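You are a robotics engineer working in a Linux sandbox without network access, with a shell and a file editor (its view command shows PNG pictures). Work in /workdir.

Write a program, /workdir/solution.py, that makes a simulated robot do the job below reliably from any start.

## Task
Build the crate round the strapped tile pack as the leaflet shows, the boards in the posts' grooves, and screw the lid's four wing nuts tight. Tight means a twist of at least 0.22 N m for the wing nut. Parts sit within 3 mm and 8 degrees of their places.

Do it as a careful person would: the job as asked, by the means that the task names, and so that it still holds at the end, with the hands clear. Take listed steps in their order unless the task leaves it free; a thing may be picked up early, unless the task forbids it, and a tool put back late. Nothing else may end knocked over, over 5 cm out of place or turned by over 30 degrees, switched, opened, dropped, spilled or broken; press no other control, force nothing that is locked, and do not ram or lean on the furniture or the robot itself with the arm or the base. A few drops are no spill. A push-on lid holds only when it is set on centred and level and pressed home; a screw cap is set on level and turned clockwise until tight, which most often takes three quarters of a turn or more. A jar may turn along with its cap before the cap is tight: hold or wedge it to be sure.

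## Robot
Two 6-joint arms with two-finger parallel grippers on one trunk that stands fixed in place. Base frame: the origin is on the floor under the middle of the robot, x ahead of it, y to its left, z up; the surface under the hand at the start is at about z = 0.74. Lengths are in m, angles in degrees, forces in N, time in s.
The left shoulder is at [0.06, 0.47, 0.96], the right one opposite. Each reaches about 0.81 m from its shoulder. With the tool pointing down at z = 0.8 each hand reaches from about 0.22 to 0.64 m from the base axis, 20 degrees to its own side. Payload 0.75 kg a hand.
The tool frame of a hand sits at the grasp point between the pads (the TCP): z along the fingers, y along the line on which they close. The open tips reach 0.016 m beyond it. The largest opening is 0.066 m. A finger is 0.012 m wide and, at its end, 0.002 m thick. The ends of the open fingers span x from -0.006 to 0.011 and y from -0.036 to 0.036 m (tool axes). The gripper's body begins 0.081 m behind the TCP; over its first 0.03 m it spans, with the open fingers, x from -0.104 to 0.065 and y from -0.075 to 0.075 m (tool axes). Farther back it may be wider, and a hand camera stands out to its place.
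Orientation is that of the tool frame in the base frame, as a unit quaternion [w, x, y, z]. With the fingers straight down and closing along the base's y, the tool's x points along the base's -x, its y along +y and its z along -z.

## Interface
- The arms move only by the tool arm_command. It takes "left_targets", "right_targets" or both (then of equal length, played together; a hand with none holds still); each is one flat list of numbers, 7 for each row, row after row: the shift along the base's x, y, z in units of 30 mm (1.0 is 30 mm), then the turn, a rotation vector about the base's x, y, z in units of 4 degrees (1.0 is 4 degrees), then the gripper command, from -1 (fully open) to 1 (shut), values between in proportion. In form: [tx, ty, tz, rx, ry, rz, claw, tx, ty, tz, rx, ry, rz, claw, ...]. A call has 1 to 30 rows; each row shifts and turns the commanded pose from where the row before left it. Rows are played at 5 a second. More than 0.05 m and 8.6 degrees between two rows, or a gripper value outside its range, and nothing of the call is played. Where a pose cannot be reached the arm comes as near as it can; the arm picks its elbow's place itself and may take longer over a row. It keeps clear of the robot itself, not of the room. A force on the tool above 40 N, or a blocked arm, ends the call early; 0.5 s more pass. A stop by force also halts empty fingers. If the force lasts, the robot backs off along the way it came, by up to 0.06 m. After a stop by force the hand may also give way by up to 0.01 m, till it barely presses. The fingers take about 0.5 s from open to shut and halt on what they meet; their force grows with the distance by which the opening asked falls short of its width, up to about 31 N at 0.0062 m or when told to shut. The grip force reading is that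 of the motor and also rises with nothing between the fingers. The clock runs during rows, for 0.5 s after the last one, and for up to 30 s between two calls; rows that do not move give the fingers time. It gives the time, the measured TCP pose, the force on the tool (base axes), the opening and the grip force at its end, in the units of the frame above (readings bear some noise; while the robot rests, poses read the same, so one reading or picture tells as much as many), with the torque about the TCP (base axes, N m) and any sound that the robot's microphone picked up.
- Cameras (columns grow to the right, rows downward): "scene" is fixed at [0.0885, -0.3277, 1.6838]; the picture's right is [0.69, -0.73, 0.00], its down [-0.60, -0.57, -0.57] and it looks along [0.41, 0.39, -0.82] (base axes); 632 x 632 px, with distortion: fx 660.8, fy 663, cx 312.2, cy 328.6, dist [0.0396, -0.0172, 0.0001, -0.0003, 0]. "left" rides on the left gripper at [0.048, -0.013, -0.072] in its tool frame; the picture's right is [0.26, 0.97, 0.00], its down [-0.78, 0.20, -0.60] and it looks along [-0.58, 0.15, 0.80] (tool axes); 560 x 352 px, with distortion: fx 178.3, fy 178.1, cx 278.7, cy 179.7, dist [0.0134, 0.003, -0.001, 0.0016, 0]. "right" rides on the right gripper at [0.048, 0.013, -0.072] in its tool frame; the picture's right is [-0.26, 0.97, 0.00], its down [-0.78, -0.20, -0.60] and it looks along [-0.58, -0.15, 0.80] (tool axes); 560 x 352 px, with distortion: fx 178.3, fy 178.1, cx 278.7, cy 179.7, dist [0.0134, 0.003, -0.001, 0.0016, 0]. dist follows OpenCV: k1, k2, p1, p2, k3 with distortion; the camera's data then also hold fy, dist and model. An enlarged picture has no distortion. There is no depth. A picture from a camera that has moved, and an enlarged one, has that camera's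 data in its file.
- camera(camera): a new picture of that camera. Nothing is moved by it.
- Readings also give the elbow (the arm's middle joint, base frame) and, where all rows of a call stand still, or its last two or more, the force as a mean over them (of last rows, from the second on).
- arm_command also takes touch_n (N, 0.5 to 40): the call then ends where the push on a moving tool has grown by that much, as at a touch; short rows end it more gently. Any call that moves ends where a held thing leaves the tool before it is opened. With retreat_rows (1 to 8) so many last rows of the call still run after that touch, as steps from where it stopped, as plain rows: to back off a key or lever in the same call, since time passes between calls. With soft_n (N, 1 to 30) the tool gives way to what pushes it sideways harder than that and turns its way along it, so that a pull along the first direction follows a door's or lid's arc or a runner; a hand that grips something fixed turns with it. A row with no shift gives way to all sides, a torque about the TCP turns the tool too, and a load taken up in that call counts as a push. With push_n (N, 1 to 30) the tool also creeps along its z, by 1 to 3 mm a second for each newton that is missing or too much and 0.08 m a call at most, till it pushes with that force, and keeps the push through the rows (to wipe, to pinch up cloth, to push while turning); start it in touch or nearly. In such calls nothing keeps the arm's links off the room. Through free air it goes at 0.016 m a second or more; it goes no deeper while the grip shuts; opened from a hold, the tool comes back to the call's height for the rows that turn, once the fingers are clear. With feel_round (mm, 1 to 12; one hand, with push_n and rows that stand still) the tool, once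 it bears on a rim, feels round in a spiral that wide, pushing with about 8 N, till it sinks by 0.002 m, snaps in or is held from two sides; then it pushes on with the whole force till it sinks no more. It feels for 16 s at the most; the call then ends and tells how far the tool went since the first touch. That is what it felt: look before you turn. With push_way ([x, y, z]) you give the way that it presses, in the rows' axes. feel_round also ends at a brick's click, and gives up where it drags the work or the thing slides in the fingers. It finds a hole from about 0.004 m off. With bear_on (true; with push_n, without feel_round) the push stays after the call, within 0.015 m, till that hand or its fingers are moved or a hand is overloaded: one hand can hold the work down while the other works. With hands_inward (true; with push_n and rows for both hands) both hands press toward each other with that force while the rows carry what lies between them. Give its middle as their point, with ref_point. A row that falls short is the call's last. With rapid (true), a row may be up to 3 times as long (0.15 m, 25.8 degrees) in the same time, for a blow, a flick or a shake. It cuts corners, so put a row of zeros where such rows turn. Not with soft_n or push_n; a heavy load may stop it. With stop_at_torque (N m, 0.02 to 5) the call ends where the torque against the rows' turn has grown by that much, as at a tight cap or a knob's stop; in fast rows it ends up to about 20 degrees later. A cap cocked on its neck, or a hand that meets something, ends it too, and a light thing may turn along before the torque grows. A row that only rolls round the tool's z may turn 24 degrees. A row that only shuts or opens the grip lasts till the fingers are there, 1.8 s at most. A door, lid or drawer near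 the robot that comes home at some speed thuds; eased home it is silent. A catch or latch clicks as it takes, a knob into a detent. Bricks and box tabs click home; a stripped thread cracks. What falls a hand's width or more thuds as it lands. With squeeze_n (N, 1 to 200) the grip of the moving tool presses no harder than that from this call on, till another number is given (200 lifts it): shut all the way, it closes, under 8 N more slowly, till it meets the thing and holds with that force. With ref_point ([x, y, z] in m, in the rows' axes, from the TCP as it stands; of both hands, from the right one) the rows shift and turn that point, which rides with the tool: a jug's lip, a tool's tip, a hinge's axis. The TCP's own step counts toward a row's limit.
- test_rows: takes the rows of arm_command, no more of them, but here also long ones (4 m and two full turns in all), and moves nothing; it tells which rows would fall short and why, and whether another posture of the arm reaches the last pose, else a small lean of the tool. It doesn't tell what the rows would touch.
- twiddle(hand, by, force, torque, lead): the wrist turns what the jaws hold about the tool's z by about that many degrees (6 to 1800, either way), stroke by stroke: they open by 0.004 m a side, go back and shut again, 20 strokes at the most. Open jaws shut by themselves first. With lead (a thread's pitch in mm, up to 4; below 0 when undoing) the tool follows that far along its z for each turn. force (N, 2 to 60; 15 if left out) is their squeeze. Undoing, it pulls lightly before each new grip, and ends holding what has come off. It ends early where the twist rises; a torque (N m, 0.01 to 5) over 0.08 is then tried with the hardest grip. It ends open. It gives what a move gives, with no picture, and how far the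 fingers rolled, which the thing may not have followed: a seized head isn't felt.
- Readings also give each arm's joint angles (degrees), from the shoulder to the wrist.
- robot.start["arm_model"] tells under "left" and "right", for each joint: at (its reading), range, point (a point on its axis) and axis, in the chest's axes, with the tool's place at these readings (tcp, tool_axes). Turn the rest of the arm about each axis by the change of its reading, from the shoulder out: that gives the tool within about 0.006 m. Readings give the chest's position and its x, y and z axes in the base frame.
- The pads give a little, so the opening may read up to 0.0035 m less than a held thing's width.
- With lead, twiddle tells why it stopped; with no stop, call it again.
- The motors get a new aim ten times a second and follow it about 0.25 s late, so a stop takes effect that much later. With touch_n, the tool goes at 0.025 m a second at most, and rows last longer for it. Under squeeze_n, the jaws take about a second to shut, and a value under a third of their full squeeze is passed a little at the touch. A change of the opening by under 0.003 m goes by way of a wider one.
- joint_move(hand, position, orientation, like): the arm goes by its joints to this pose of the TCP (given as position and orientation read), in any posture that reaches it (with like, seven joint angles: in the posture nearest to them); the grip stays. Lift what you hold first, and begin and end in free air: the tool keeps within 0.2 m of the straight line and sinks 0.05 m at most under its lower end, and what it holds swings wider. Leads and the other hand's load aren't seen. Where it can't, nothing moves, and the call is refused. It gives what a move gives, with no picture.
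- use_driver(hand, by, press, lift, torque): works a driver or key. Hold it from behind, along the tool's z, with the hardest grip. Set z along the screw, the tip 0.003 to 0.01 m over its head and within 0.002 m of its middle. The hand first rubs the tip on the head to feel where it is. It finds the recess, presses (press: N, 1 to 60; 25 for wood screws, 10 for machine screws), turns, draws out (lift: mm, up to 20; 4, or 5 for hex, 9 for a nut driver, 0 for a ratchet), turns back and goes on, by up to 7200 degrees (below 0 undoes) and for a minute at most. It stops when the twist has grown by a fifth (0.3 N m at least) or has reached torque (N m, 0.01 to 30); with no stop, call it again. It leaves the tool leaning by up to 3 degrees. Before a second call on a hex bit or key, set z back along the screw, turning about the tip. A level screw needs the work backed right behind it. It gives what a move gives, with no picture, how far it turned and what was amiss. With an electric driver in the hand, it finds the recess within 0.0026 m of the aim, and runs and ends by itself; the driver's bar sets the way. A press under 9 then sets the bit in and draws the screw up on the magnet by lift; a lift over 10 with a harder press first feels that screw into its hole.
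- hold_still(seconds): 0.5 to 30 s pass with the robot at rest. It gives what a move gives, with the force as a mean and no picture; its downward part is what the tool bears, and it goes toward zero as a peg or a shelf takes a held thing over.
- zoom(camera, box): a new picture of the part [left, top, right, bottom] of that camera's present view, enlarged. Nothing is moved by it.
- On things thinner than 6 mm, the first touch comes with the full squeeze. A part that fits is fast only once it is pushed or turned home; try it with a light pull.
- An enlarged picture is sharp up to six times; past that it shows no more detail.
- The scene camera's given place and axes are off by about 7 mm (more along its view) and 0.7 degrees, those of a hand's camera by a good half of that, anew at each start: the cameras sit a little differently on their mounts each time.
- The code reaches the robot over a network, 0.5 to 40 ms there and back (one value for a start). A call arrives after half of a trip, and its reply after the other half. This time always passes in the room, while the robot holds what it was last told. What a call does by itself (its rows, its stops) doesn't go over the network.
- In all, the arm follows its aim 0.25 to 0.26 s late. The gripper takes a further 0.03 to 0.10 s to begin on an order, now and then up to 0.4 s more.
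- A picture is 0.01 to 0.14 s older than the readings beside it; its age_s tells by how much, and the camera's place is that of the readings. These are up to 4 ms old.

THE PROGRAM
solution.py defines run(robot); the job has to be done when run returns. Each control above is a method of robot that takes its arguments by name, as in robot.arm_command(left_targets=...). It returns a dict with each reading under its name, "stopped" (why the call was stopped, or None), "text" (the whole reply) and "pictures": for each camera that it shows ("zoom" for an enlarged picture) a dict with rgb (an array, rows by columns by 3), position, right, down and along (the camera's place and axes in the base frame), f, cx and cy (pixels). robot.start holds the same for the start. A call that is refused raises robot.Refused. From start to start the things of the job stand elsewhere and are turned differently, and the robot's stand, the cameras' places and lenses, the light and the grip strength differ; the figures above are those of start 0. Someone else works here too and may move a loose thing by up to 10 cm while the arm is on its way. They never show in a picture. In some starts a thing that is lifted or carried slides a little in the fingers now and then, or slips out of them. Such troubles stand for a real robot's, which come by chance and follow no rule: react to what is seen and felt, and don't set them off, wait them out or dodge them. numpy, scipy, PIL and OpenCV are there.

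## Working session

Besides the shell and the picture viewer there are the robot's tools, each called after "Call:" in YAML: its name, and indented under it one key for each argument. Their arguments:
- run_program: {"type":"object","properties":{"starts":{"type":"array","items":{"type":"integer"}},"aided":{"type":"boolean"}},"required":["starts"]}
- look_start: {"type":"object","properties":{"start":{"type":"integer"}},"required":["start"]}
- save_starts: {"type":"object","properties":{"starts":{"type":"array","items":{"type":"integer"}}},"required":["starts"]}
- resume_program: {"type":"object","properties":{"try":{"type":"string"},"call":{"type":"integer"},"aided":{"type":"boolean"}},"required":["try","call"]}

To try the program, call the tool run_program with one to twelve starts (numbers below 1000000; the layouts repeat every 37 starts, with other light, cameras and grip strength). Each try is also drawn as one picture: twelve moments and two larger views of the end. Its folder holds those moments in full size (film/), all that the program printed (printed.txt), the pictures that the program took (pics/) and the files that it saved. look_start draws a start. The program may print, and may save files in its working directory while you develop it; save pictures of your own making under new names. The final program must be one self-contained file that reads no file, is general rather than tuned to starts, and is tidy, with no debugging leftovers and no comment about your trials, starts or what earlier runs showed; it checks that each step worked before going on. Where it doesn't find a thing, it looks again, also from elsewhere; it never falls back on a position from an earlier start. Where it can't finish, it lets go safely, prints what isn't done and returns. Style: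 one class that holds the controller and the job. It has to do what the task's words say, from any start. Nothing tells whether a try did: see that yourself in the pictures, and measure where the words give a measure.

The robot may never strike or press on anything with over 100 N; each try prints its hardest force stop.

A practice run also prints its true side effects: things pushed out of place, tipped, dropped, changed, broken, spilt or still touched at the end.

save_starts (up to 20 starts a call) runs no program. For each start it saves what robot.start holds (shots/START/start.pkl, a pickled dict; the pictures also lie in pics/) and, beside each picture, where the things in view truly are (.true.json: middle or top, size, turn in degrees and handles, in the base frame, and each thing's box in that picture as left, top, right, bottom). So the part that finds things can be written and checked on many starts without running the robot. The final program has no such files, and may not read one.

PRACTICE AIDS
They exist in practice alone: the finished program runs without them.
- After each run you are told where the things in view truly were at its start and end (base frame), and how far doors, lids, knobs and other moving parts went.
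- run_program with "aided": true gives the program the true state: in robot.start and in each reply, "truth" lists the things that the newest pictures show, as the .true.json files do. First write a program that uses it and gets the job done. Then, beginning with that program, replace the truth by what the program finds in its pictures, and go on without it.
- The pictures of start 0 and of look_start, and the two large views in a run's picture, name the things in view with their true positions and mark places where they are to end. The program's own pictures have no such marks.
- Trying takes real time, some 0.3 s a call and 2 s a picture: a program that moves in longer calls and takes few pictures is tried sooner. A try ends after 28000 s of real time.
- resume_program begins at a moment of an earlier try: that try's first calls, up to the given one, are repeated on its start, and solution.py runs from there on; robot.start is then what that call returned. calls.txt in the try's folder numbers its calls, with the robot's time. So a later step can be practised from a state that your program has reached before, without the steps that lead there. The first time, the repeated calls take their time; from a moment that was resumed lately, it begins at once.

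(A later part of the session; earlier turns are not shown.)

```bash
cd /workdir; ls; ls src dev; wc -l src/*.py; cat src/a_geometry.py src/b_shapes.py
```

```text
dev
pics
runs
shots
solution.py
src
start0
dev:
__pycache__
a.png
aid.py
b.png
c.png
crate.py
data.py
exp.py
fits.pkl
geo.pkl
k1.py
k2.py
kin.py
lay.py
lay0.png
lay1.png
lin.pkl
mont.py
mont0.png
mont18.png
mont27.png
mont9.png
t1.py
t2.py
t3.py
t4.py
t5.py
v1.py
v2.py
v3.py
v4.py
v5.py
v6.py
v7.py
vis.py

src:
a_geometry.py
b_shapes.py
build.sh
c_vision.py
d_room.py
e_control.py
f_look.py
  169 src/a_geometry.py
  144 src/b_shapes.py
  311 src/c_vision.py
   81 src/d_room.py
  224 src/e_control.py
  159 src/f_look.py
 1088 total
"""Builds the tile crate with two soft arms, guided by the hand cameras."""
import functools
import itertools
from types import SimpleNamespace as Record

import cv2
import numpy as np

MM = 0.001
DEG = np.pi / 180
UP = np.array([0.0, 0.0, 1.0])
TABLE = 0.74
HANDS = ("left", "right")
WORK_AREA = np.array([[0.15, -0.7], [0.88, 0.78]])

SHOULDER = {"left": np.array([0.06, 0.47, 0.96]), "right": np.array([0.06, -0.47, 0.96])}
JOINT_SIGNS = {"left": np.array([-1, 1, 1, -1, 1, -1]), "right": np.ones(6)}
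UPPER_ARM, FOREARM, HAND_LENGTH, ARM_BEND = 0.30585, 0.3, 0.1997, np.arctan2(0.05955, 0.3)
JOINT_LOW = np.array([-150, -95, 33, -120, 15, -166]) * DEG
JOINT_HIGH = np.array([150, 66, 165, 120, 120, 166]) * DEG


# ---------------------------------------------------------------- poses and arm kinematics

def rotation(vector):
    return cv2.Rodrigues(np.asarray(vector, float))[0]


def rotation_vector(R):
    """Rotation vector of R, exact also for very small turns."""
    v = np.array([R[2, 1] - R[1, 2], R[0, 2] - R[2, 0], R[1, 0] - R[0, 1]]) / 2
    return v if np.linalg.norm(v) < 1e-3 and np.trace(R) > 0 else cv2.Rodrigues(R)[0].ravel()


def turn_y(a):
    c, s = np.cos(a), np.sin(a)
    return np.array([[c, 0, s], [0, 1, 0], [-s, 0, c]])


def turn_z(a):
    c, s = np.cos(a), np.sin(a)
    return np.array([[c, -s, 0], [s, c, 0], [0, 0, 1]])


def pose(place=(0, 0, 0), R=None):
    T = np.eye(4)
    T[:3, 3] = place
    if R is not None:
        T[:3, :3] = R
    return T


def inverse(T):
    return pose(-T[:3, :3].T @ T[:3, 3], T[:3, :3].T)


def apply(T, points):
    return np.asarray(points) @ T[:3, :3].T + T[:3, 3]


def raised(T, height):
    return pose(UP * height) @ T


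def on_table(x, y, yaw):
    return pose([x, y, TABLE], turn_z(yaw))


def yaw_of(T):
    return np.arctan2(T[1, 0], T[0, 0])


def levelled(T, foot=0.0):
    """The pose set upright, that high above the table."""
    return raised(on_table(*T[:2, 3], yaw_of(T)), foot)


def wrapped(angle, period=2 * np.pi):
    return (angle + period / 2) % period - period / 2


def unit(v):
    return v / np.linalg.norm(v)


def small_pose(x):
    return pose(x[:3], rotation(x[3:]))


def pose_change(T):
    return np.r_[T[:3, 3], rotation_vector(T[:3, :3])]


def between(A, B, share):
    turn = rotation_vector(B[:3, :3] @ A[:3, :3].T)
    return pose(A[:3, 3] + (B[:3, 3] - A[:3, 3]) * share, rotation(turn * share) @ A[:3, :3])


def apart(A, B):
    """Distance and angle between two poses."""
    x = pose_change(inverse(A) @ B)
    return np.linalg.norm(x[:3]), np.linalg.norm(x[3:])


def pointing(place, heading, tilt):
    """Tool pose whose fingers point down, leaning by tilt toward the heading."""
    return pose(place, turn_z(heading) @ turn_y(np.pi - tilt))


def arm_chain(stand, q):
    """Tool pose, elbow, wrist and the six joint axes of the arm whose shoulder has the pose stand."""
    waist = stand[:3, :3] @ turn_z(q[0])
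    elbow = stand[:3, 3] + (waist @ turn_y(q[1] + ARM_BEND))[:, 2] * UPPER_ARM
    forearm = waist @ turn_y(q[1] + q[2])
    wrist = elbow + forearm[:, 2] * FOREARM
    rolled = forearm @ turn_z(q[3])
    R = rolled @ turn_y(q[4]) @ turn_z(q[5])
    axes = np.array([waist[:, 2], waist[:, 1], waist[:, 1], forearm[:, 2], rolled[:, 1], R[:, 2]])
    return pose(wrist + R[:, 2] * HAND_LENGTH, R), elbow, wrist, axes


def tool_at(stand, q):
    return arm_chain(stand, q)[0]


def joints_for(stand, T):
    """Elbow-up joint angles for the tool pose T; the arm is stretched toward a pose that is too far."""
    T = inverse(stand) @ T
    wrist = T[:3, 3] - HAND_LENGTH * T[:3, 2]
    d = min(max(np.linalg.norm(wrist), 0.02), UPPER_ARM + FOREARM - 1e-6)
    lean = np.arctan2(np.hypot(wrist[0], wrist[1]), wrist[2])
    waist = np.arctan2(wrist[1], wrist[0])
    shoulder = lean - np.arccos((UPPER_ARM ** 2 + d * d - FOREARM ** 2) / (2 * UPPER_ARM * d)) - ARM_BEND
    pitch = lean + np.arccos((FOREARM ** 2 + d * d - UPPER_ARM ** 2) / (2 * FOREARM * d))
    M = (turn_z(waist) @ turn_y(pitch)).T @ T[:3, :3]
    return np.array([waist, shoulder, pitch - shoulder, np.arctan2(M[1, 2], M[0, 2]),
                     np.arctan2(np.hypot(M[0, 2], M[1, 2]), M[2, 2]), np.arctan2(M[2, 1], -M[2, 0])])


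def within_reach(q):
    return bool(((q > JOINT_LOW) & (q < JOINT_HIGH)).all())


def sag_and_play(q):
    """How far each joint hangs behind its aim by weight, and how far friction lets it stop to either side of that."""
    T, elbow, wrist, _ = arm_chain(pose(), q)
    at_elbow, at_wrist, at_tool = np.array([elbow, wrist, T[:3, 3]]) @ turn_z(q[0])[:, 0]
    sag = [0, -2.5 * at_wrist - 0.6 * (at_tool - at_wrist), -1.3 * (at_wrist - at_elbow) - 0.5 * (at_tool - at_wrist), 0, 0, 0]
    return np.array(sag) * DEG, np.array([0.14, 0.6 + abs(at_wrist), 0.4, 0.14, 0.28, 0.13]) * DEG


def reading_pose(reply, hand):
    w, *v = reply[hand + "_orientation"]
    return pose(reply[hand + "_position"], rotation(unit(np.array(v)) * 2 * np.arctan2(np.linalg.norm(v), w)))


def reading_joints(reply, hand):
    """Joint angles that agree best with both the angles and the tool pose of a reply."""
    q = np.delete(reply[hand + "_joint angles"], 2) * DEG * JOINT_SIGNS[hand]
    (T, elbow, wrist, axes), read = arm_chain(pose(SHOULDER[hand]), q), reading_pose(reply, hand)
    levers = T[:3, 3] - np.array([SHOULDER[hand]] * 2 + [elbow] + [wrist] * 3)
    slopes = np.vstack([10 * np.cross(axes, levers).T, axes.T, np.eye(6)])
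    errors = np.r_[10 * (read - T)[:3, 3], rotation_vector(read[:3, :3] @ T[:3, :3].T), np.zeros(6)]
    return q + np.linalg.lstsq(slopes, errors, rcond=None)[0]


def picture_pose(picture):
    u, _, vt = np.linalg.svd(np.array([picture["right"], picture["down"], picture["along"]]).T)
    return pose(picture["position"], u @ vt)


# ---------------------------------------------------------------- shapes of the parts (given in mm)

def rectangle(x0, x1, y0, y1):
    return [(x0, y0), (x1, y0), (x1, y1), (x0, y1)]


def prism(corners, z0, z1):
    """Edges of an upright prism."""
    sides = list(zip(corners, corners[1:] + corners[:1]))
    return [(*a, z, *b, z) for a, b in sides for z in (z0, z1)] + [(*a, z0, *a, z1) for a in corners]


def circle(x, y, z, radius, count=16):
    """A level circle as short tangents."""
    angles = np.arange(count) * 2 * np.pi / count
    return [(x + radius * c + 0.1 * s, y + radius * s - 0.1 * c, z, x + radius * c - 0.1 * s, y + radius * s + 0.1 * c, z)
            for c, s in zip(np.cos(angles), np.sin(angles))]


def solid(x0, x1, y0, y1, z0, z1):
    return min(x0, x1), min(y0, y1), min(z0, z1), max(x0, x1), max(y0, y1), max(z0, z1)


def box_corners(low, high):
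    return np.array(list(itertools.product(*zip(low, high))))


def measured(points, tangents, solids, rods):
    low, high = solids[:, :3].min(0), solids[:, 3:].max(0)
    return Record(points=points, tangents=tangents, solids=solids, rods=rods, low=low, high=high,
                  centre=(low + high) / 2, radius=np.linalg.norm(high - low) / 2, corners=box_corners(low, high))


def make_shape(edges, solids, spacing, rods=()):
    """Points along the edges with their directions, the solid boxes, and upright cylinders (x, y, z0, z1, r)."""
    edges = np.array(edges, float) * MM
    span = edges[:, 3:] - edges[:, :3]
    length = np.linalg.norm(span, axis=1)
    counts = np.maximum(1, np.round(length / (spacing * MM))).astype(int)
    index = np.repeat(np.arange(len(edges)), counts)
    share = np.concatenate([(np.arange(n) + 0.5) / n for n in counts])
    return measured(edges[index, :3] + span[index] * share[:, None], (span / length[:, None])[index],
                    np.array(solids, float) * MM, np.array(rods, float).reshape(-1, 5) * MM)


def joined(things):
    """One shape from things that stand square to each other; the first one gives the rods."""
    boxes = [apply(thing.T, thing.shape.solids.reshape(-1, 2, 3)) for thing in things]
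    return measured(np.vstack([apply(thing.T, thing.shape.points) for thing in things]),
                    np.vstack([thing.shape.tangents @ thing.T[:3, :3].T for thing in things]),
                    np.vstack([np.c_[box.min(1), box.max(1)] for box in boxes]), things[0].shape.rods)


def base_shape():
    edges = (prism(rectangle(-100, 100, -80, 80), 16.5, 27.9) + prism(rectangle(-58.5, 58.5, -21, 21), 28, 43.8)
             + prism(rectangle(-50.7, 50.7, -13.1, 13.1), 28, 43.8))
    solids, rods = [solid(-100, 100, -80, 80, 16.5, 27.9)], []
    for a in (-1, 1):
        edges += prism(rectangle(a * 59.6, a * 92.3, -79.8, 79.8), 0, 16.5)
        solids += [solid(a * 59.6, a * 92.3, -79.8, 79.8, 0, 16.5), solid(-58.5, 58.5, a * 13.1, a * 21, 27, 43.8),
                   solid(a * 50.7, a * 58.5, -21, 21, 27, 43.8)]
        for b in (-1, 1):
            x, y = 75 * a, 55 * b
            bracket = [(-8, 15.7), (15.7, 15.7), (15.7, -8), (18.4, -8), (18.4, 18.4), (-8, 18.4)]
            edges += prism([(x + a * u, y + b * v) for u, v in bracket], 28, 35.5) + circle(x, y, 151, 3, 8)
            solids += [solid(x - 2.6, x + 2.6, y - 2.6, y + 2.6, 28, 150.9),
                       solid(x - 8 * a, x + 18.4 * a, y + 15.7 * b, y + 18.4 * b, 27, 35.5),
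                       solid(x + 15.7 * a, x + 18.4 * a, y - 8 * b, y + 18.4 * b, 27, 35.5)]
            rods.append((x, y, 28, 149, 3.7))
    return make_shape(edges, solids, 3, rods)


def post_shape():
    """The grooves are in the +x and +y faces."""
    corners = [(-15, -15), (15, -15), (15, -4.6), (8, -4.6), (8, 4.6), (15, 4.6),
               (15, 15), (4.6, 15), (4.6, 8), (-4.6, 8), (-4.6, 15), (-15, 15)]
    edges = prism(corners, 0, 104) + circle(0, 0, 104, 4.5) + circle(0, 0, 0, 4.5)
    return make_shape(edges, [solid(-15, 8, -15, 8, 0, 104), solid(-15, 15, -15, -4.6, 0, 104),
                              solid(-15, -4.6, -15, 15, 0, 104), solid(4.6, 15, 4.6, 15, 0, 104)], 2.5)


def board_shape(length):
    x = length / 2 - 0.2
    return make_shape(prism(rectangle(-x, x, -3.9, 3.9), 0.2, 51.8), [solid(-x, x, -3.9, 3.9, 0.2, 51.8)], 2)


def rack_shape():
    """The stretch of a rack that holds one board."""
    solids = [solid(-30, 30, -20, 20, 0, 8), solid(-30, 30, -10.6, -4.6, 0, 22), solid(-30, 30, 4.6, 10.6, 0, 22)]
    return make_shape(prism(rectangle(-30, 30, -20, 20), 0, 8), solids, 4)


def pack_shape():
    edges = prism(rectangle(-49.3, 49.3, -11.7, 11.7), 0, 99.7)
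    for x in (-30, -22, 22, 30):
        edges += [(x, -12, 100, x, 12, 100), (x, -12, 0, x, -12, 100), (x, 12, 0, x, 12, 100)]
    return make_shape(edges, [solid(-49.3, 49.3, -11.7, 11.7, 0, 99.7)], 3)


def lid_shape():
    edges = prism(rectangle(-94.8, 94.8, -74.8, 74.8), 0.2, 7.9) + prism(rectangle(-34.5, 34.5, -10.8, 10.8), 8, 31.7)
    for x, y in itertools.product((-75, 75), (-55, 55)):
        edges += circle(x, y, 8, 4.9)
    return make_shape(edges, [solid(-94.8, 94.8, -74.8, 74.8, 0.2, 7.9), solid(-34.5, 34.5, -10.8, 10.8, 7, 31.7)], 3)


def nut_shape():
    """The wings stand out along x."""
    edges, solids = circle(0, 0, 8.5, 4.25, 20) + circle(0, 0, 8.5, 8.9, 28), [solid(-6.3, 6.3, -6.3, 6.3, 0, 8.4)]
    wing = [(6.3, 8.5), (12.5, 19.7), (17, 19.7), (19, 16), (19, 10)]
    for a in (-1, 1):
        edges += [(a * x0, y, z0, a * x1, y, z1) for (x0, z0), (x1, z1) in zip(wing, wing[1:]) for y in (-2.1, 2.1)]
        edges += [(a * 19, -2.1, 16, a * 19, 2.1, 16)]
        solids += [solid(a * 6.4, a * 12.5, -2.1, 2.1, 3, 9.5), solid(a * 12.5, a * 17, -2.1, 2.1, 7, 19.7),
                   solid(a * 10, a * 19, -2.1, 2.1, 9, 15), solid(-3, 3, 0, a * 8.3, 0, 8.4)]
    return make_shape(edges, solids, 1.2)


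def leaflet_shape():
    def on_face(y, up):
        return up * 0.52, y, up * 0.854

    edges = [(*on_face(-y, up), *on_face(y, up)) for y, up in ((211, 1), (203, 96), (203, 184), (203, 271), (211, 301))]
    edges += [(*on_face(y, 0), *on_face(y, 301)) for y in (-211, 211)]
    return make_shape(edges, [solid(up * 0.52 + 2, 313 - up * 0.52, -210, 210, 0, up * 0.854) for up in range(10, 299, 16)], 8)


@functools.lru_cache(maxsize=None)
def gripper_shape(opening):
    """The gripper in the tool's axes, with the fingers that many mm apart."""
    profile = [(16, -3, 8, 2), (8, -6, 9, 6), (0, -9, 10, 10), (-10, -14, 12.5, 15), (-20, -19, 15, 20),
               (-30, -24, 18, 25), (-42, -31, 27, 28), (-56, -31, 27, 28), (-73, -25, 19, 28)]
    levels = np.r_[np.arange(16, -32, -4), -37, -44, -56, -73]
    x0, x1, thick = (np.interp(-levels, [-row[0] for row in profile], [row[k] for row in profile]) for k in (1, 2, 3))
    solids = [solid(x0[k], x1[k], side * opening / 2, side * (opening / 2 + thick[k]), levels[k], levels[k - 1])
              for k in range(1, len(levels)) for side in (-1, 1)]
    edges = [edge for box in solids for edge in prism(rectangle(box[0], box[3], box[1], box[4]), box[2], box[5])[1:8:2]]
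    body = [solid(-26, 18, -75, 75, -100, -73), solid(15, 66, -25, 25, -95, -73), solid(-43, 20, -32, 32, -230, -100),
            solid(-116, -40, -28, 28, -140, -97)]
    for x0, y0, z0, x1, y1, z1 in body:
        edges += prism(rectangle(x0, x1, y0, y1), z0, z1) + [(x, y0, z1, x, y1, z1) for x in np.arange(x0 + 11, x1, 11)]
    return make_shape(edges, solids + body, 7)
```

```bash
cd /workdir; cat src/c_vision.py src/d_room.py
```

```text
# ---------------------------------------------------------------- fitting shapes to pictures

def make_view(picture, camera, screens=(), doubt=None):
    """An undistorted picture with its gradients, the camera's pose and its doubt, and the things that hide parts of it."""
    lab = cv2.cvtColor(picture["rgb"].astype(np.float32) / 255, cv2.COLOR_RGB2Lab)
    gx, gy = gradients(lab)
    return Record(rgb=picture["rgb"], lab=lab, gx=gx, gy=gy, camera=camera, doubt=doubt, screens=list(screens),
                  focal=picture["f"], middle=np.array([picture["cx"], picture["cy"]]), size=np.array(lab.shape[1::-1]))


def gradients(lab):
    smooth = cv2.GaussianBlur(lab, (0, 0), 0.6)
    return cv2.Sobel(smooth, -1, 1, 0, scale=1 / 8), cv2.Sobel(smooth, -1, 0, 1, scale=1 / 8)


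def pixels(view, points):
    """Pixels of points that are given in the camera's axes."""
    return view.middle + view.focal * points[..., :2] / np.maximum(points[..., 2:], 1e-3)


def blocked(points, eye, solids, shrink):
    """Which sight lines from the eye to the points pass through one of the boxes."""
    ray = points - eye
    ray[np.abs(ray) < 1e-9] = 1e-9
    t0 = (solids[None, :, :3] + shrink - eye) / ray[:, None]
    t1 = (solids[None, :, 3:] - shrink - eye) / ray[:, None]
    near, far = np.minimum(t0, t1).max(2), np.maximum(t0, t1).min(2)
    return ((near < far) & (near < 1) & (near > 0)).any(1)


def outline(shape, eye):
    """Edge points and directions of a shape, with the flanks of its cylinders as seen from the eye."""
    points, tangents = [shape.points], [shape.tangents]
    for x, y, z0, z1, radius in shape.rods:
        way = eye[:2] - [x, y]
        flank = np.arccos(min(radius / np.hypot(*way), 1))
        heights = np.arange(z1 - MM, z0, -2.5 * MM)
        for a in np.arctan2(way[1], way[0]) + np.array([-flank, flank]):
            points.append(np.c_[np.tile([x + radius * np.cos(a), y + radius * np.sin(a)], (len(heights), 1)), heights])
            tangents.append(np.tile(UP, (len(heights), 1)))
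    return np.vstack(points), np.vstack(tangents)


def seen_edges(view, shape, T, others=()):
    """The edge points of a shape at T that the view shows: their places, pixels and normals in the picture."""
    M = inverse(view.camera) @ T
    eye = inverse(M)[:3, 3]
    points, tangents = outline(shape, eye)
    local = apply(M, points)
    uv = pixels(view, local)
    along = pixels(view, local + tangents @ M[:3, :3].T * 1e-4) - uv
    length = np.linalg.norm(along, axis=1) + 1e-12
    keep = (local[:, 2] > 0.01) & (uv > 2).all(1) & (uv < view.size - 3).all(1)
    keep &= length * local[:, 2] > 0.15e-4 * view.focal
    keep[keep] = ~blocked(points[keep], eye, shape.solids, 0.15 * MM)
    for other in itertools.chain(view.screens, others):
        N = inverse(other.T) @ T
        start, end = apply(N, eye), apply(N, shape.centre)
        share = np.clip((other.shape.centre - start) @ (end - start) / ((end - start) @ (end - start)), 0, 1)
        if np.linalg.norm(start + share * (end - start) - other.shape.centre) < other.shape.radius + shape.radius:
            keep[keep] = ~blocked(apply(N, points[keep]), start, other.shape.solids, 0.0)
    normals = np.c_[-along[:, 1], along[:, 0]] / length[:, None]
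    return Record(points=points[keep], local=local[keep], uv=uv[keep], normals=normals[keep], R=M[:3, :3])


def edge_peaks(view, seen, reach):
    """Offsets and strengths of the picture's edges along the normals of the seen points."""
    steps = np.arange(-reach - 1, reach + 2)
    grid = (seen.uv[:, None] + seen.normals[:, None] * steps[None, :, None]).astype(np.float32)
    gx, gy = (cv2.remap(g, grid, None, cv2.INTER_LINEAR) for g in (view.gx, view.gy))
    nx, ny = seen.normals[:, 0, None, None], seen.normals[:, 1, None, None]
    across, along = np.linalg.norm(gx * nx + gy * ny, axis=2), np.linalg.norm(gy * nx - gx * ny, axis=2)
    before, here, after = across[:, :-2], across[:, 1:-1], across[:, 2:]
    peak = (here >= before) & (here > after)
    offsets = steps[1:-1] + np.where(peak, 0.5 * (before - after) / np.minimum(before - 2 * here + after, -1e-6), 0)
    strength = np.maximum(here - 1.5 * along[:, 1:-1], 0) * peak
    return offsets, strength ** 2 / (strength ** 2 + 4)


def edge_matches(view, thing, others, reach):
    """The edges within reach of a thing's outline, and how the outline moves with the thing and with the camera."""
    seen = seen_edges(view, thing.shape, thing.T, others)
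    if not len(seen.points):
        return None
    n, local = seen.normals, seen.local
    slope = np.c_[n, -(n * local[:, :2]).sum(1) / local[:, 2]] * view.focal / local[:, 2:]
    own, scale = slope @ seen.R, view.focal / np.median(local[:, 2])
    width = int(np.clip(np.ceil(reach * scale), 2, 40))
    offset, strength = edge_peaks(view, seen, width)
    return Record(by_thing=np.c_[own, np.cross(seen.points - thing.shape.centre, own)], offset=offset, strength=strength,
                  by_camera=-np.c_[slope, np.cross(local, slope)], width=width, blur=max(0.8, 0.25 * MM * scale))


def fit_things(views, things, reaches=(4, 2, 1, 0.6), others=()):
    """Moves things, and the cameras that are in doubt, until the things' edges lie on those of the views.

    A thing's spread is how far it may lie from where it was: three shifts and three turns about its middle, in its own
    axes. Each fit has the pose, the share of its edge points that were found, their count and the information matrix.
    """
    fits = [Record(shape=thing.shape, T=thing.T) for thing in things]
    views = [Record(**vars(view)) for view in views]
    doubt = next((view.doubt for view in views if view.doubt is not None), np.ones(6))
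    stiffness = 1 / np.concatenate([thing.spread for thing in things] + [doubt]) ** 2
    moved = np.zeros(len(stiffness))
    for reach in reaches:
        matches = []
        for view, (k, fit) in itertools.product(views, enumerate(fits)):
            match = edge_matches(view, fit, [*others, *fits[:k], *fits[k + 1:]], reach * MM)
            if match:
                match.thing, match.J = k, np.zeros((len(match.offset), len(moved)))
                match.J[:, 6 * k:6 * k + 6] = match.by_thing
                match.J[:, -6:] = match.by_camera * (view.doubt is not None)
                matches.append(match)
        x = np.zeros(len(moved))
        for narrowing in np.geomspace(0.6, 0.15, 6):
            information, pull = np.diag(stiffness), -stiffness * moved
            for m in matches:
                sigma = max(0.5, m.width * narrowing)
                weight = m.strength * np.exp(-(m.offset - (m.J @ x)[:, None]) ** 2 / (2 * sigma ** 2))
                total = weight.sum(1)
                trust = total / (total + 0.3) / (4 * sigma ** 2)
                information += m.J.T @ (m.J * trust[:, None])
                pull += m.J.T @ (trust * (weight * m.offset).sum(1) / (total + 1e-9))
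            x = np.linalg.solve(information, pull)
        moved += x
        for fit, step in zip(fits, x.reshape(-1, 6)):
            fit.T = fit.T @ pose(fit.shape.centre) @ small_pose(step) @ pose(-fit.shape.centre)
        for view in views:
            view.camera = view.camera @ small_pose(x[-6:] * (view.doubt is not None))
    for k, fit in enumerate(fits):
        found = [(m.strength * np.exp(-(m.offset - (m.J @ x)[:, None]) ** 2 / (2 * m.blur ** 2))).max(1)
                 for m in matches if m.thing == k]
        fit.count = sum(map(len, found))
        fit.score = sum(map(np.sum, found)) / max(fit.count, 1)
        fit.information, fit.views = information[6 * k:6 * k + 6, 6 * k:6 * k + 6], views
    return fits


def fit_shape(views, shape, T, spread, reaches=(4, 2, 1, 0.6), others=()):
    return fit_things(views, [Record(shape=shape, T=T, spread=spread)], reaches, others)[0]


def spread_of(shift, height, tilt, yaw):
    """A spread from mm and degrees."""
    return np.array([shift * MM, shift * MM, height * MM, tilt * DEG, tilt * DEG, yaw * DEG])


def edge_layers(gx, gy, blur):
    """For eight directions, how much more edge there is near each pixel than round about."""
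    layers, xx, xy, yy = [], (gx * gx).sum(2), (gx * gy).sum(2), (gy * gy).sum(2)
    for k in range(8):
        c, s = np.float32(np.cos(k * np.pi / 8)), np.float32(np.sin(k * np.pi / 8))
        across = np.clip(c * c * xx + 2 * c * s * xy + s * s * yy, 0, xx + yy)
        g = np.maximum(np.sqrt(across) - 1.5 * np.sqrt(xx + yy - across), 0)
        edge = cv2.GaussianBlur(cv2.dilate(g * g / (g * g + 9), np.ones((3, 3))), (0, 0), blur)
        layers.append(edge - 0.7 * cv2.blur(edge, (31, 31)))
    return np.array(layers)


def layer_of(normals):
    return np.round(np.arctan2(normals[:, 1], normals[:, 0]) / (np.pi / 8)).astype(int) % 8


def slid_poses(view, shape, T, radius, others=(), count=3):
    """The poses, turned about the camera by up to radius pixels, at which the shape lies best on the picture."""
    seen = seen_edges(view, shape, T, others)
    if not len(seen.points):
        return []
    layers = np.pad(edge_layers(view.gx, view.gy, 2.0), ((0, 0), (radius, radius), (radius, radius)))
    votes = np.zeros((2 * radius + 1,) * 2, np.float32)
    for (u, v), k in zip(np.round(seen.uv).astype(int), layer_of(seen.normals)):
        votes += layers[k, v:v + 2 * radius + 1, u:u + 2 * radius + 1]
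    rows, columns = np.nonzero(votes == cv2.dilate(votes, np.ones((9, 9))))
    start, poses = seen.uv.mean(0) - view.middle, []
    for i in np.argsort(-votes[rows, columns])[:count]:
        end = start + [columns[i] - radius, rows[i] - radius]
        turn = np.cross(unit(np.r_[start, view.focal]), unit(np.r_[end, view.focal]))
        poses.append(view.camera @ pose(R=rotation(turn)) @ inverse(view.camera) @ T)
    return poses


# ---------------------------------------------------------------- searching pictures for parts

def make_kind(shape, number, period, cell, least, colour=None, spots=(), foot=0.0):
    """A kind of part: how many there are, the turn after which it looks the same, and how it is recognised.

    cell is the grain of the search in mm, least the lowest score that counts, spots are places of the given colour.
    """
    return Record(shape=shape, number=number, period=period * DEG, cell=cell * MM, least=least, colour=colour,
                  spots=np.array(spots, float).reshape(-1, 3) * MM, foot=foot * MM)


KINDS = {
    "base": make_kind(base_shape(), 1, 180, 2.5, 0.45, "wood", [(0, 50, 28), (0, -50, 28)]),
    "leaflet": make_kind(leaflet_shape(), 1, 60, 5, 0.35),
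    "lid": make_kind(lid_shape(), 1, 180, 2.5, 0.45, "wood", [(60, 0, 8), (-60, 0, 8)]),
    "pack": make_kind(pack_shape(), 1, 180, 1.5, 0.4, "green", [(12, 0, 100), (-12, 0, 100)]),
    "post": make_kind(post_shape(), 4, 360, 1, 0.45, "wood", [(-9, -9, 104), (10, -10, 104), (-10, 10, 104)]),
    "long board": make_kind(board_shape(132), 4, 180, 1.3, 0.45, "wood", [(x, 0, 52) for x in (-58, -20, 20, 58)], 8),
    "short board": make_kind(board_shape(92), 4, 180, 1.3, 0.45, "wood", [(x, 0, 52) for x in (-38, 0, 38)], 8),
    "nut": make_kind(nut_shape(), 4, 180, 0.9, 0.3, "grey", [(0, 0, 8.5), (0, 6, 8.5), (0, -6, 8.5)]),
}
BASE, RACK = KINDS["base"].shape, rack_shape()


def colour_mask(lab, colour):
    richness = np.hypot(lab[..., 1], lab[..., 2]) / (lab[..., 0] + 16)
    if colour == "wood":
        return (richness > 0.24) & (lab[..., 2] > lab[..., 1])
    return lab[..., 1] < -1 if colour == "green" else richness < 0.27


def top_edges(shape, cell):
    """The level edges that show from above, thinned out, as points and normals for each of the main heights."""
    p, boxes = shape.points[:, None], shape.solids
    under = ((p[..., :2] > boxes[:, :2] - 0.5 * MM) & (p[..., :2] < boxes[:, 3:5] + 0.5 * MM)).all(2)
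    keep = (np.abs(shape.tangents[:, 2]) < 0.01) & ~(under & (boxes[:, 5] > p[..., 2] + 2 * MM)).any(1)
    points, normals = shape.points[keep], shape.tangents[keep] @ turn_z(np.pi / 2)
    levels = np.round(points[:, 2] / (2 * cell))
    heights, counts = np.unique(levels, return_counts=True)
    stride = int(np.ceil(len(points) / 90))
    return [(points[levels == z][::stride], normals[levels == z][::stride]) for z in heights[counts > 0.1 * len(points)]]


def from_above(view, image, height, low, cell, size):
    """What the picture shows of a level plane, on a grid whose columns and rows run along x and y."""
    M = inverse(view.camera)
    K = np.array([[view.focal, 0, view.middle[0]], [0, view.focal, view.middle[1]], [0, 0, 1]])
    H = K @ np.c_[M[:3, :2] * cell, apply(M, [*low, height])]
    return cv2.warpPerspective(image, H, size, flags=cv2.INTER_LINEAR | cv2.WARP_INVERSE_MAP)


def likely_poses(view, kind, area, taken=(), count=8):
    """The places and turns on the table, within an area (low and high corner), where the view looks most like the kind."""
    shape, cell, z = kind.shape, kind.cell, TABLE + kind.foot
    rays = np.c_[(box_corners((0, 0), view.size) - view.middle) / view.focal, np.ones(4)] @ view.camera[:3, :3].T
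    spots = view.camera[:2, 3] + rays[:, :2] * (view.camera[2, 3] - z) / np.maximum(-rays[:, 2:], 0.05)
    low, high = np.maximum(area[0], spots.min(0) - 0.05), np.minimum(area[1], spots.max(0) + 0.05)
    if (high - low).min() < 4 * cell:
        return []
    border = int(np.hypot(*np.maximum(shape.high, -shape.low)[:2]) / cell) + 2
    columns, rows = ((high - low) / cell).astype(int).tolist()
    grid = (low - border * cell, cell, (columns + 2 * border, rows + 2 * border))
    shrink = cell * view.focal / np.linalg.norm(view.camera[:3, 3] - [*(low + high) / 2, z])
    lab = cv2.GaussianBlur(view.lab, (0, 0), max(0.3, 0.4 * shrink))

    def shifted(image, points):
        return [image[..., v:v + rows:2, u:u + columns:2] for u, v in np.round(points[:, :2] / cell).astype(int) + border]

    templates = []
    for points, normals in top_edges(shape, cell):
        inside = cv2.erode(from_above(view, np.ones(lab.shape[:2], np.uint8), z + points[0, 2], *grid), np.ones((7, 7)))
        gx, gy = (g * inside[..., None] for g in gradients(from_above(view, lab, z + points[0, 2], *grid)))
        templates.append((points, normals, edge_layers(gx, gy, 1.0)))
    free = np.ones(grid[2][::-1], np.uint8)
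    if kind.colour:
        painted = colour_mask(from_above(view, lab, z + kind.spots[0, 2], *grid), kind.colour)
        free = cv2.dilate(painted.astype(np.uint8), np.ones((3, 3)))
    for thing in taken:
        footprint = (apply(thing.T, thing.shape.corners)[:, :2] - grid[0]) / cell
        cv2.fillConvexPoly(free, cv2.convexHull(footprint.astype(np.int32)), 0)
    yaws = np.linspace(-0.5, 0.5, int(kind.period * border / 2.5), endpoint=False) * kind.period
    best, best_yaw = np.zeros((2, (rows + 1) // 2, (columns + 1) // 2), np.float32)
    for yaw in yaws:
        R, votes = turn_z(yaw).T, np.zeros_like(best)
        for points, normals, layers in templates:
            for piece, k in zip(shifted(layers, points @ R), layer_of(normals @ R)):
                votes += piece[k]
        for piece in shifted(free, kind.spots @ R):
            votes *= piece
        best_yaw[votes > best] = yaw
        best = np.maximum(best, votes)
    floor = max(0.4 * best.max(), 0.1 * sum(len(points) for points, _, _ in templates))
    v, u = np.nonzero((best == cv2.dilate(best, np.ones((7, 7)))) & (best > floor))
    return [raised(on_table(*(low + 2 * cell * np.array([u[i], v[i]])), best_yaw[v[i], u[i]]), kind.foot)
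            for i in np.argsort(-best[v, u])[:count]]


def overlapping(a, b):
    """Whether the middle or an end of one thing lies over the footprint of the other."""
    for one, other in ((a, b), (b, a)):
        probes = one.shape.centre + np.outer([-0.3, 0, 0.3], [one.shape.high[0] - one.shape.low[0], 0, 0])
        p = apply(inverse(other.T) @ one.T, probes)[:, :2]
        if ((p > other.shape.low[:2] - 4 * MM) & (p < other.shape.high[:2] + 4 * MM)).all(1).any():
            return True
    return False


def find_parts(views, kind, number, area, known=(), slack=1.0):
    """The best fits, up to that many, of a kind of part in the views, apart from the known things.

    slack widens the heights and tilts allowed, for cameras whose poses are less sure.
    """
    spread, grain = spread_of(8, 1.5 * slack, 0.4 * slack, 8), kind.cell / MM
    fits = []
    for view in views:
        for T in likely_poses(view, kind, area, known, 2 * number + 2):
            fit = fit_shape([view], kind.shape, T, spread, (3 * grain * slack, 3 * grain, 2 * grain, grain, 0.6), known)
            if len(views) > 1 and fit.score > 0.7 * kind.least:
                fit = fit_shape(views, kind.shape, fit.T, spread, (2 * grain, grain, 0.6), known)
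            if fit.score > 0.7 * kind.least and fit.count > 0.15 * len(kind.shape.points):
                fits.append(fit)
    chosen = []
    for fit in sorted(fits, key=lambda fit: -fit.score * fit.count / (fit.count + 0.1 * len(kind.shape.points))):
        if len(chosen) < number and not any(overlapping(fit, other) for other in [*known, *chosen]):
            chosen.append(fit)
    checked = [fit_shape(views, kind.shape, fit.T, spread, (grain, 0.6), [*known, *chosen[:k], *chosen[k + 1:]])
               for k, fit in enumerate(chosen)]
    return [fit for fit in checked if fit.score > kind.least]


# ---------------------------------------------------------------- room to move, holds and seats

MAP_CORNER, MAP_SIZE = np.array([0.0, -0.9]), (1100, 1800)
TIGHT, ROOMY, WIDE = (2, 1.5), (6, 2), (16, 18)
HAND_BALLS = np.array([(0, -30, -20), (0, 30, -20), (0, -50, -85), (0, 50, -85), (40, 0, -85), (-85, 0, -118),
                       (-10, 0, -130), (-10, 0, -190)]) * MM
PAD = np.array([2, 0, 8]) * MM


def height_map(things, margins):
    """The height of what stands on each square millimetre of the table, grown sideways and upward by the margins."""
    heights, pieces = np.full(MAP_SIZE, TABLE, np.float32), []
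    for thing in things:
        pieces += [(apply(thing.T, box_corners(box[:3], box[3:])), margins[0]) for box in thing.shape.solids]
        pieces += [(apply(thing.T, [(x, y, z1)] * 2), margins[0] + r / MM) for x, y, _, z1, r in thing.shape.rods]
    for corners, margin in sorted(pieces, key=lambda piece: piece[0][:, 2].max()):
        hull = cv2.convexHull(np.round((corners[:, :2] - MAP_CORNER) / MM).astype(np.int32)[:, ::-1].copy())
        cv2.fillConvexPoly(heights, hull, float(corners[:, 2].max()))
        cv2.polylines(heights, [hull], True, float(corners[:, 2].max()), int(2 * margin))
    return heights + margins[1] * MM


def rise_to_clear(heights, points):
    """How far the points have to rise to be above the map; less than zero where they are."""
    cells = np.clip(np.round((points[:, :2] - MAP_CORNER) / MM).astype(int), 0, np.array(MAP_SIZE) - 1)
    return float((heights[cells[:, 0], cells[:, 1]] - points[:, 2]).max())


def arm_points(stand, q, gap, load=None):
    """Points on the gripper, on the underside of the forearm, and on a load that is given in the tool's axes."""
    T, elbow, wrist, axes = arm_chain(stand, q)
    forearm = np.linspace(wrist, elbow, 12)[:, None] + np.outer([-0.03, 0, 0.03], axes[1]) - 0.04 * UP
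    points = gripper_shape(round(gap / MM)).points
    return np.vstack([apply(T, points if load is None else np.vstack([points, load])), forearm.reshape(-1, 3)])


def arm_balls(stand, q):
    """Middles of balls, 4 cm in radius, that cover an arm from the elbow on."""
    T, elbow, wrist, _ = arm_chain(stand, q)
    return np.vstack([apply(T, HAND_BALLS), np.linspace(wrist, elbow, 6)])


def room_between(balls, others):
    return np.linalg.norm(balls[:, None] - others, axis=2).min() - 0.08


def make_holds(places, headings, width, opening, steepest=60):
    """Ways to hold a part: the tool's pose in the part's axes, leaning about the line on which the fingers close."""
    return [Record(G=pointing(np.array(place) * MM, heading * DEG, tilt * DEG) @ pose(-PAD), width=width * MM,
                   opening=opening * MM, cost=abs(tilt) / 30 + (tilt / 45) ** 2 + abs(place[0]) / 25 + 0.3 * (tilt < 0))
            for place in places for heading in headings for tilt in range(-steepest, steepest + 1, 10)]


HOLDS = {
    "pack": make_holds([(0, 0, 82)], (0, 180), 23.5, 42),
    "post": make_holds([(0, 0, 87)], (0, 90, 180, 270), 30, 46),
    "long board": make_holds([(x, 0, 41) for x in (-40, -20, 0, 20, 40)], (0, 180), 8, 21),
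    "short board": make_holds([(x, 0, 41) for x in (-24, -12, 0, 12, 24)], (0, 180), 8, 21),
    "lid": make_holds([(0, 0, 22)], (0, 180), 21.6, 40),
    "nut": make_holds([(0, 0, 13)], (90, 270), 38, 52),
}


def make_seat(kind, place, yaws, mouth, fall=0):
    """A part's place in the crate: its poses, the height at which it begins to be guided, and how far it may slide alone."""
    return Record(kind=kind, poses=[pose(np.array(place) * MM, turn_z(yaw * DEG)) for yaw in yaws],
                  mouth=mouth * MM, fall=fall * MM)


CORNERS = [(-75, -55), (75, -55), (75, 55), (-75, 55)]
STEPS = [
    ("the tile pack", [make_seat("pack", (0, 0, 28), (0, 180), 44)]),
    ("the posts", [make_seat("post", (*corner, 28), [90 * k], 151) for k, corner in enumerate(CORNERS)]),
    *((name, [make_seat("short board", (x, 0, z), (90, 270), 132, 55) for x in (-75, 75)]
       + [make_seat("long board", (0, y, z), (0, 180), 132, 55) for y in (-55, 55)])
      for name, z in (("the lower boards", 28), ("the upper boards", 80))),
    ("the lid", [make_seat("lid", (0, 0, 132), (0, 180), 151)]),
    ("the wing nuts", [make_seat("nut", (*corner, 140), range(0, 360, 15), 151) for corner in CORNERS]),
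]
```

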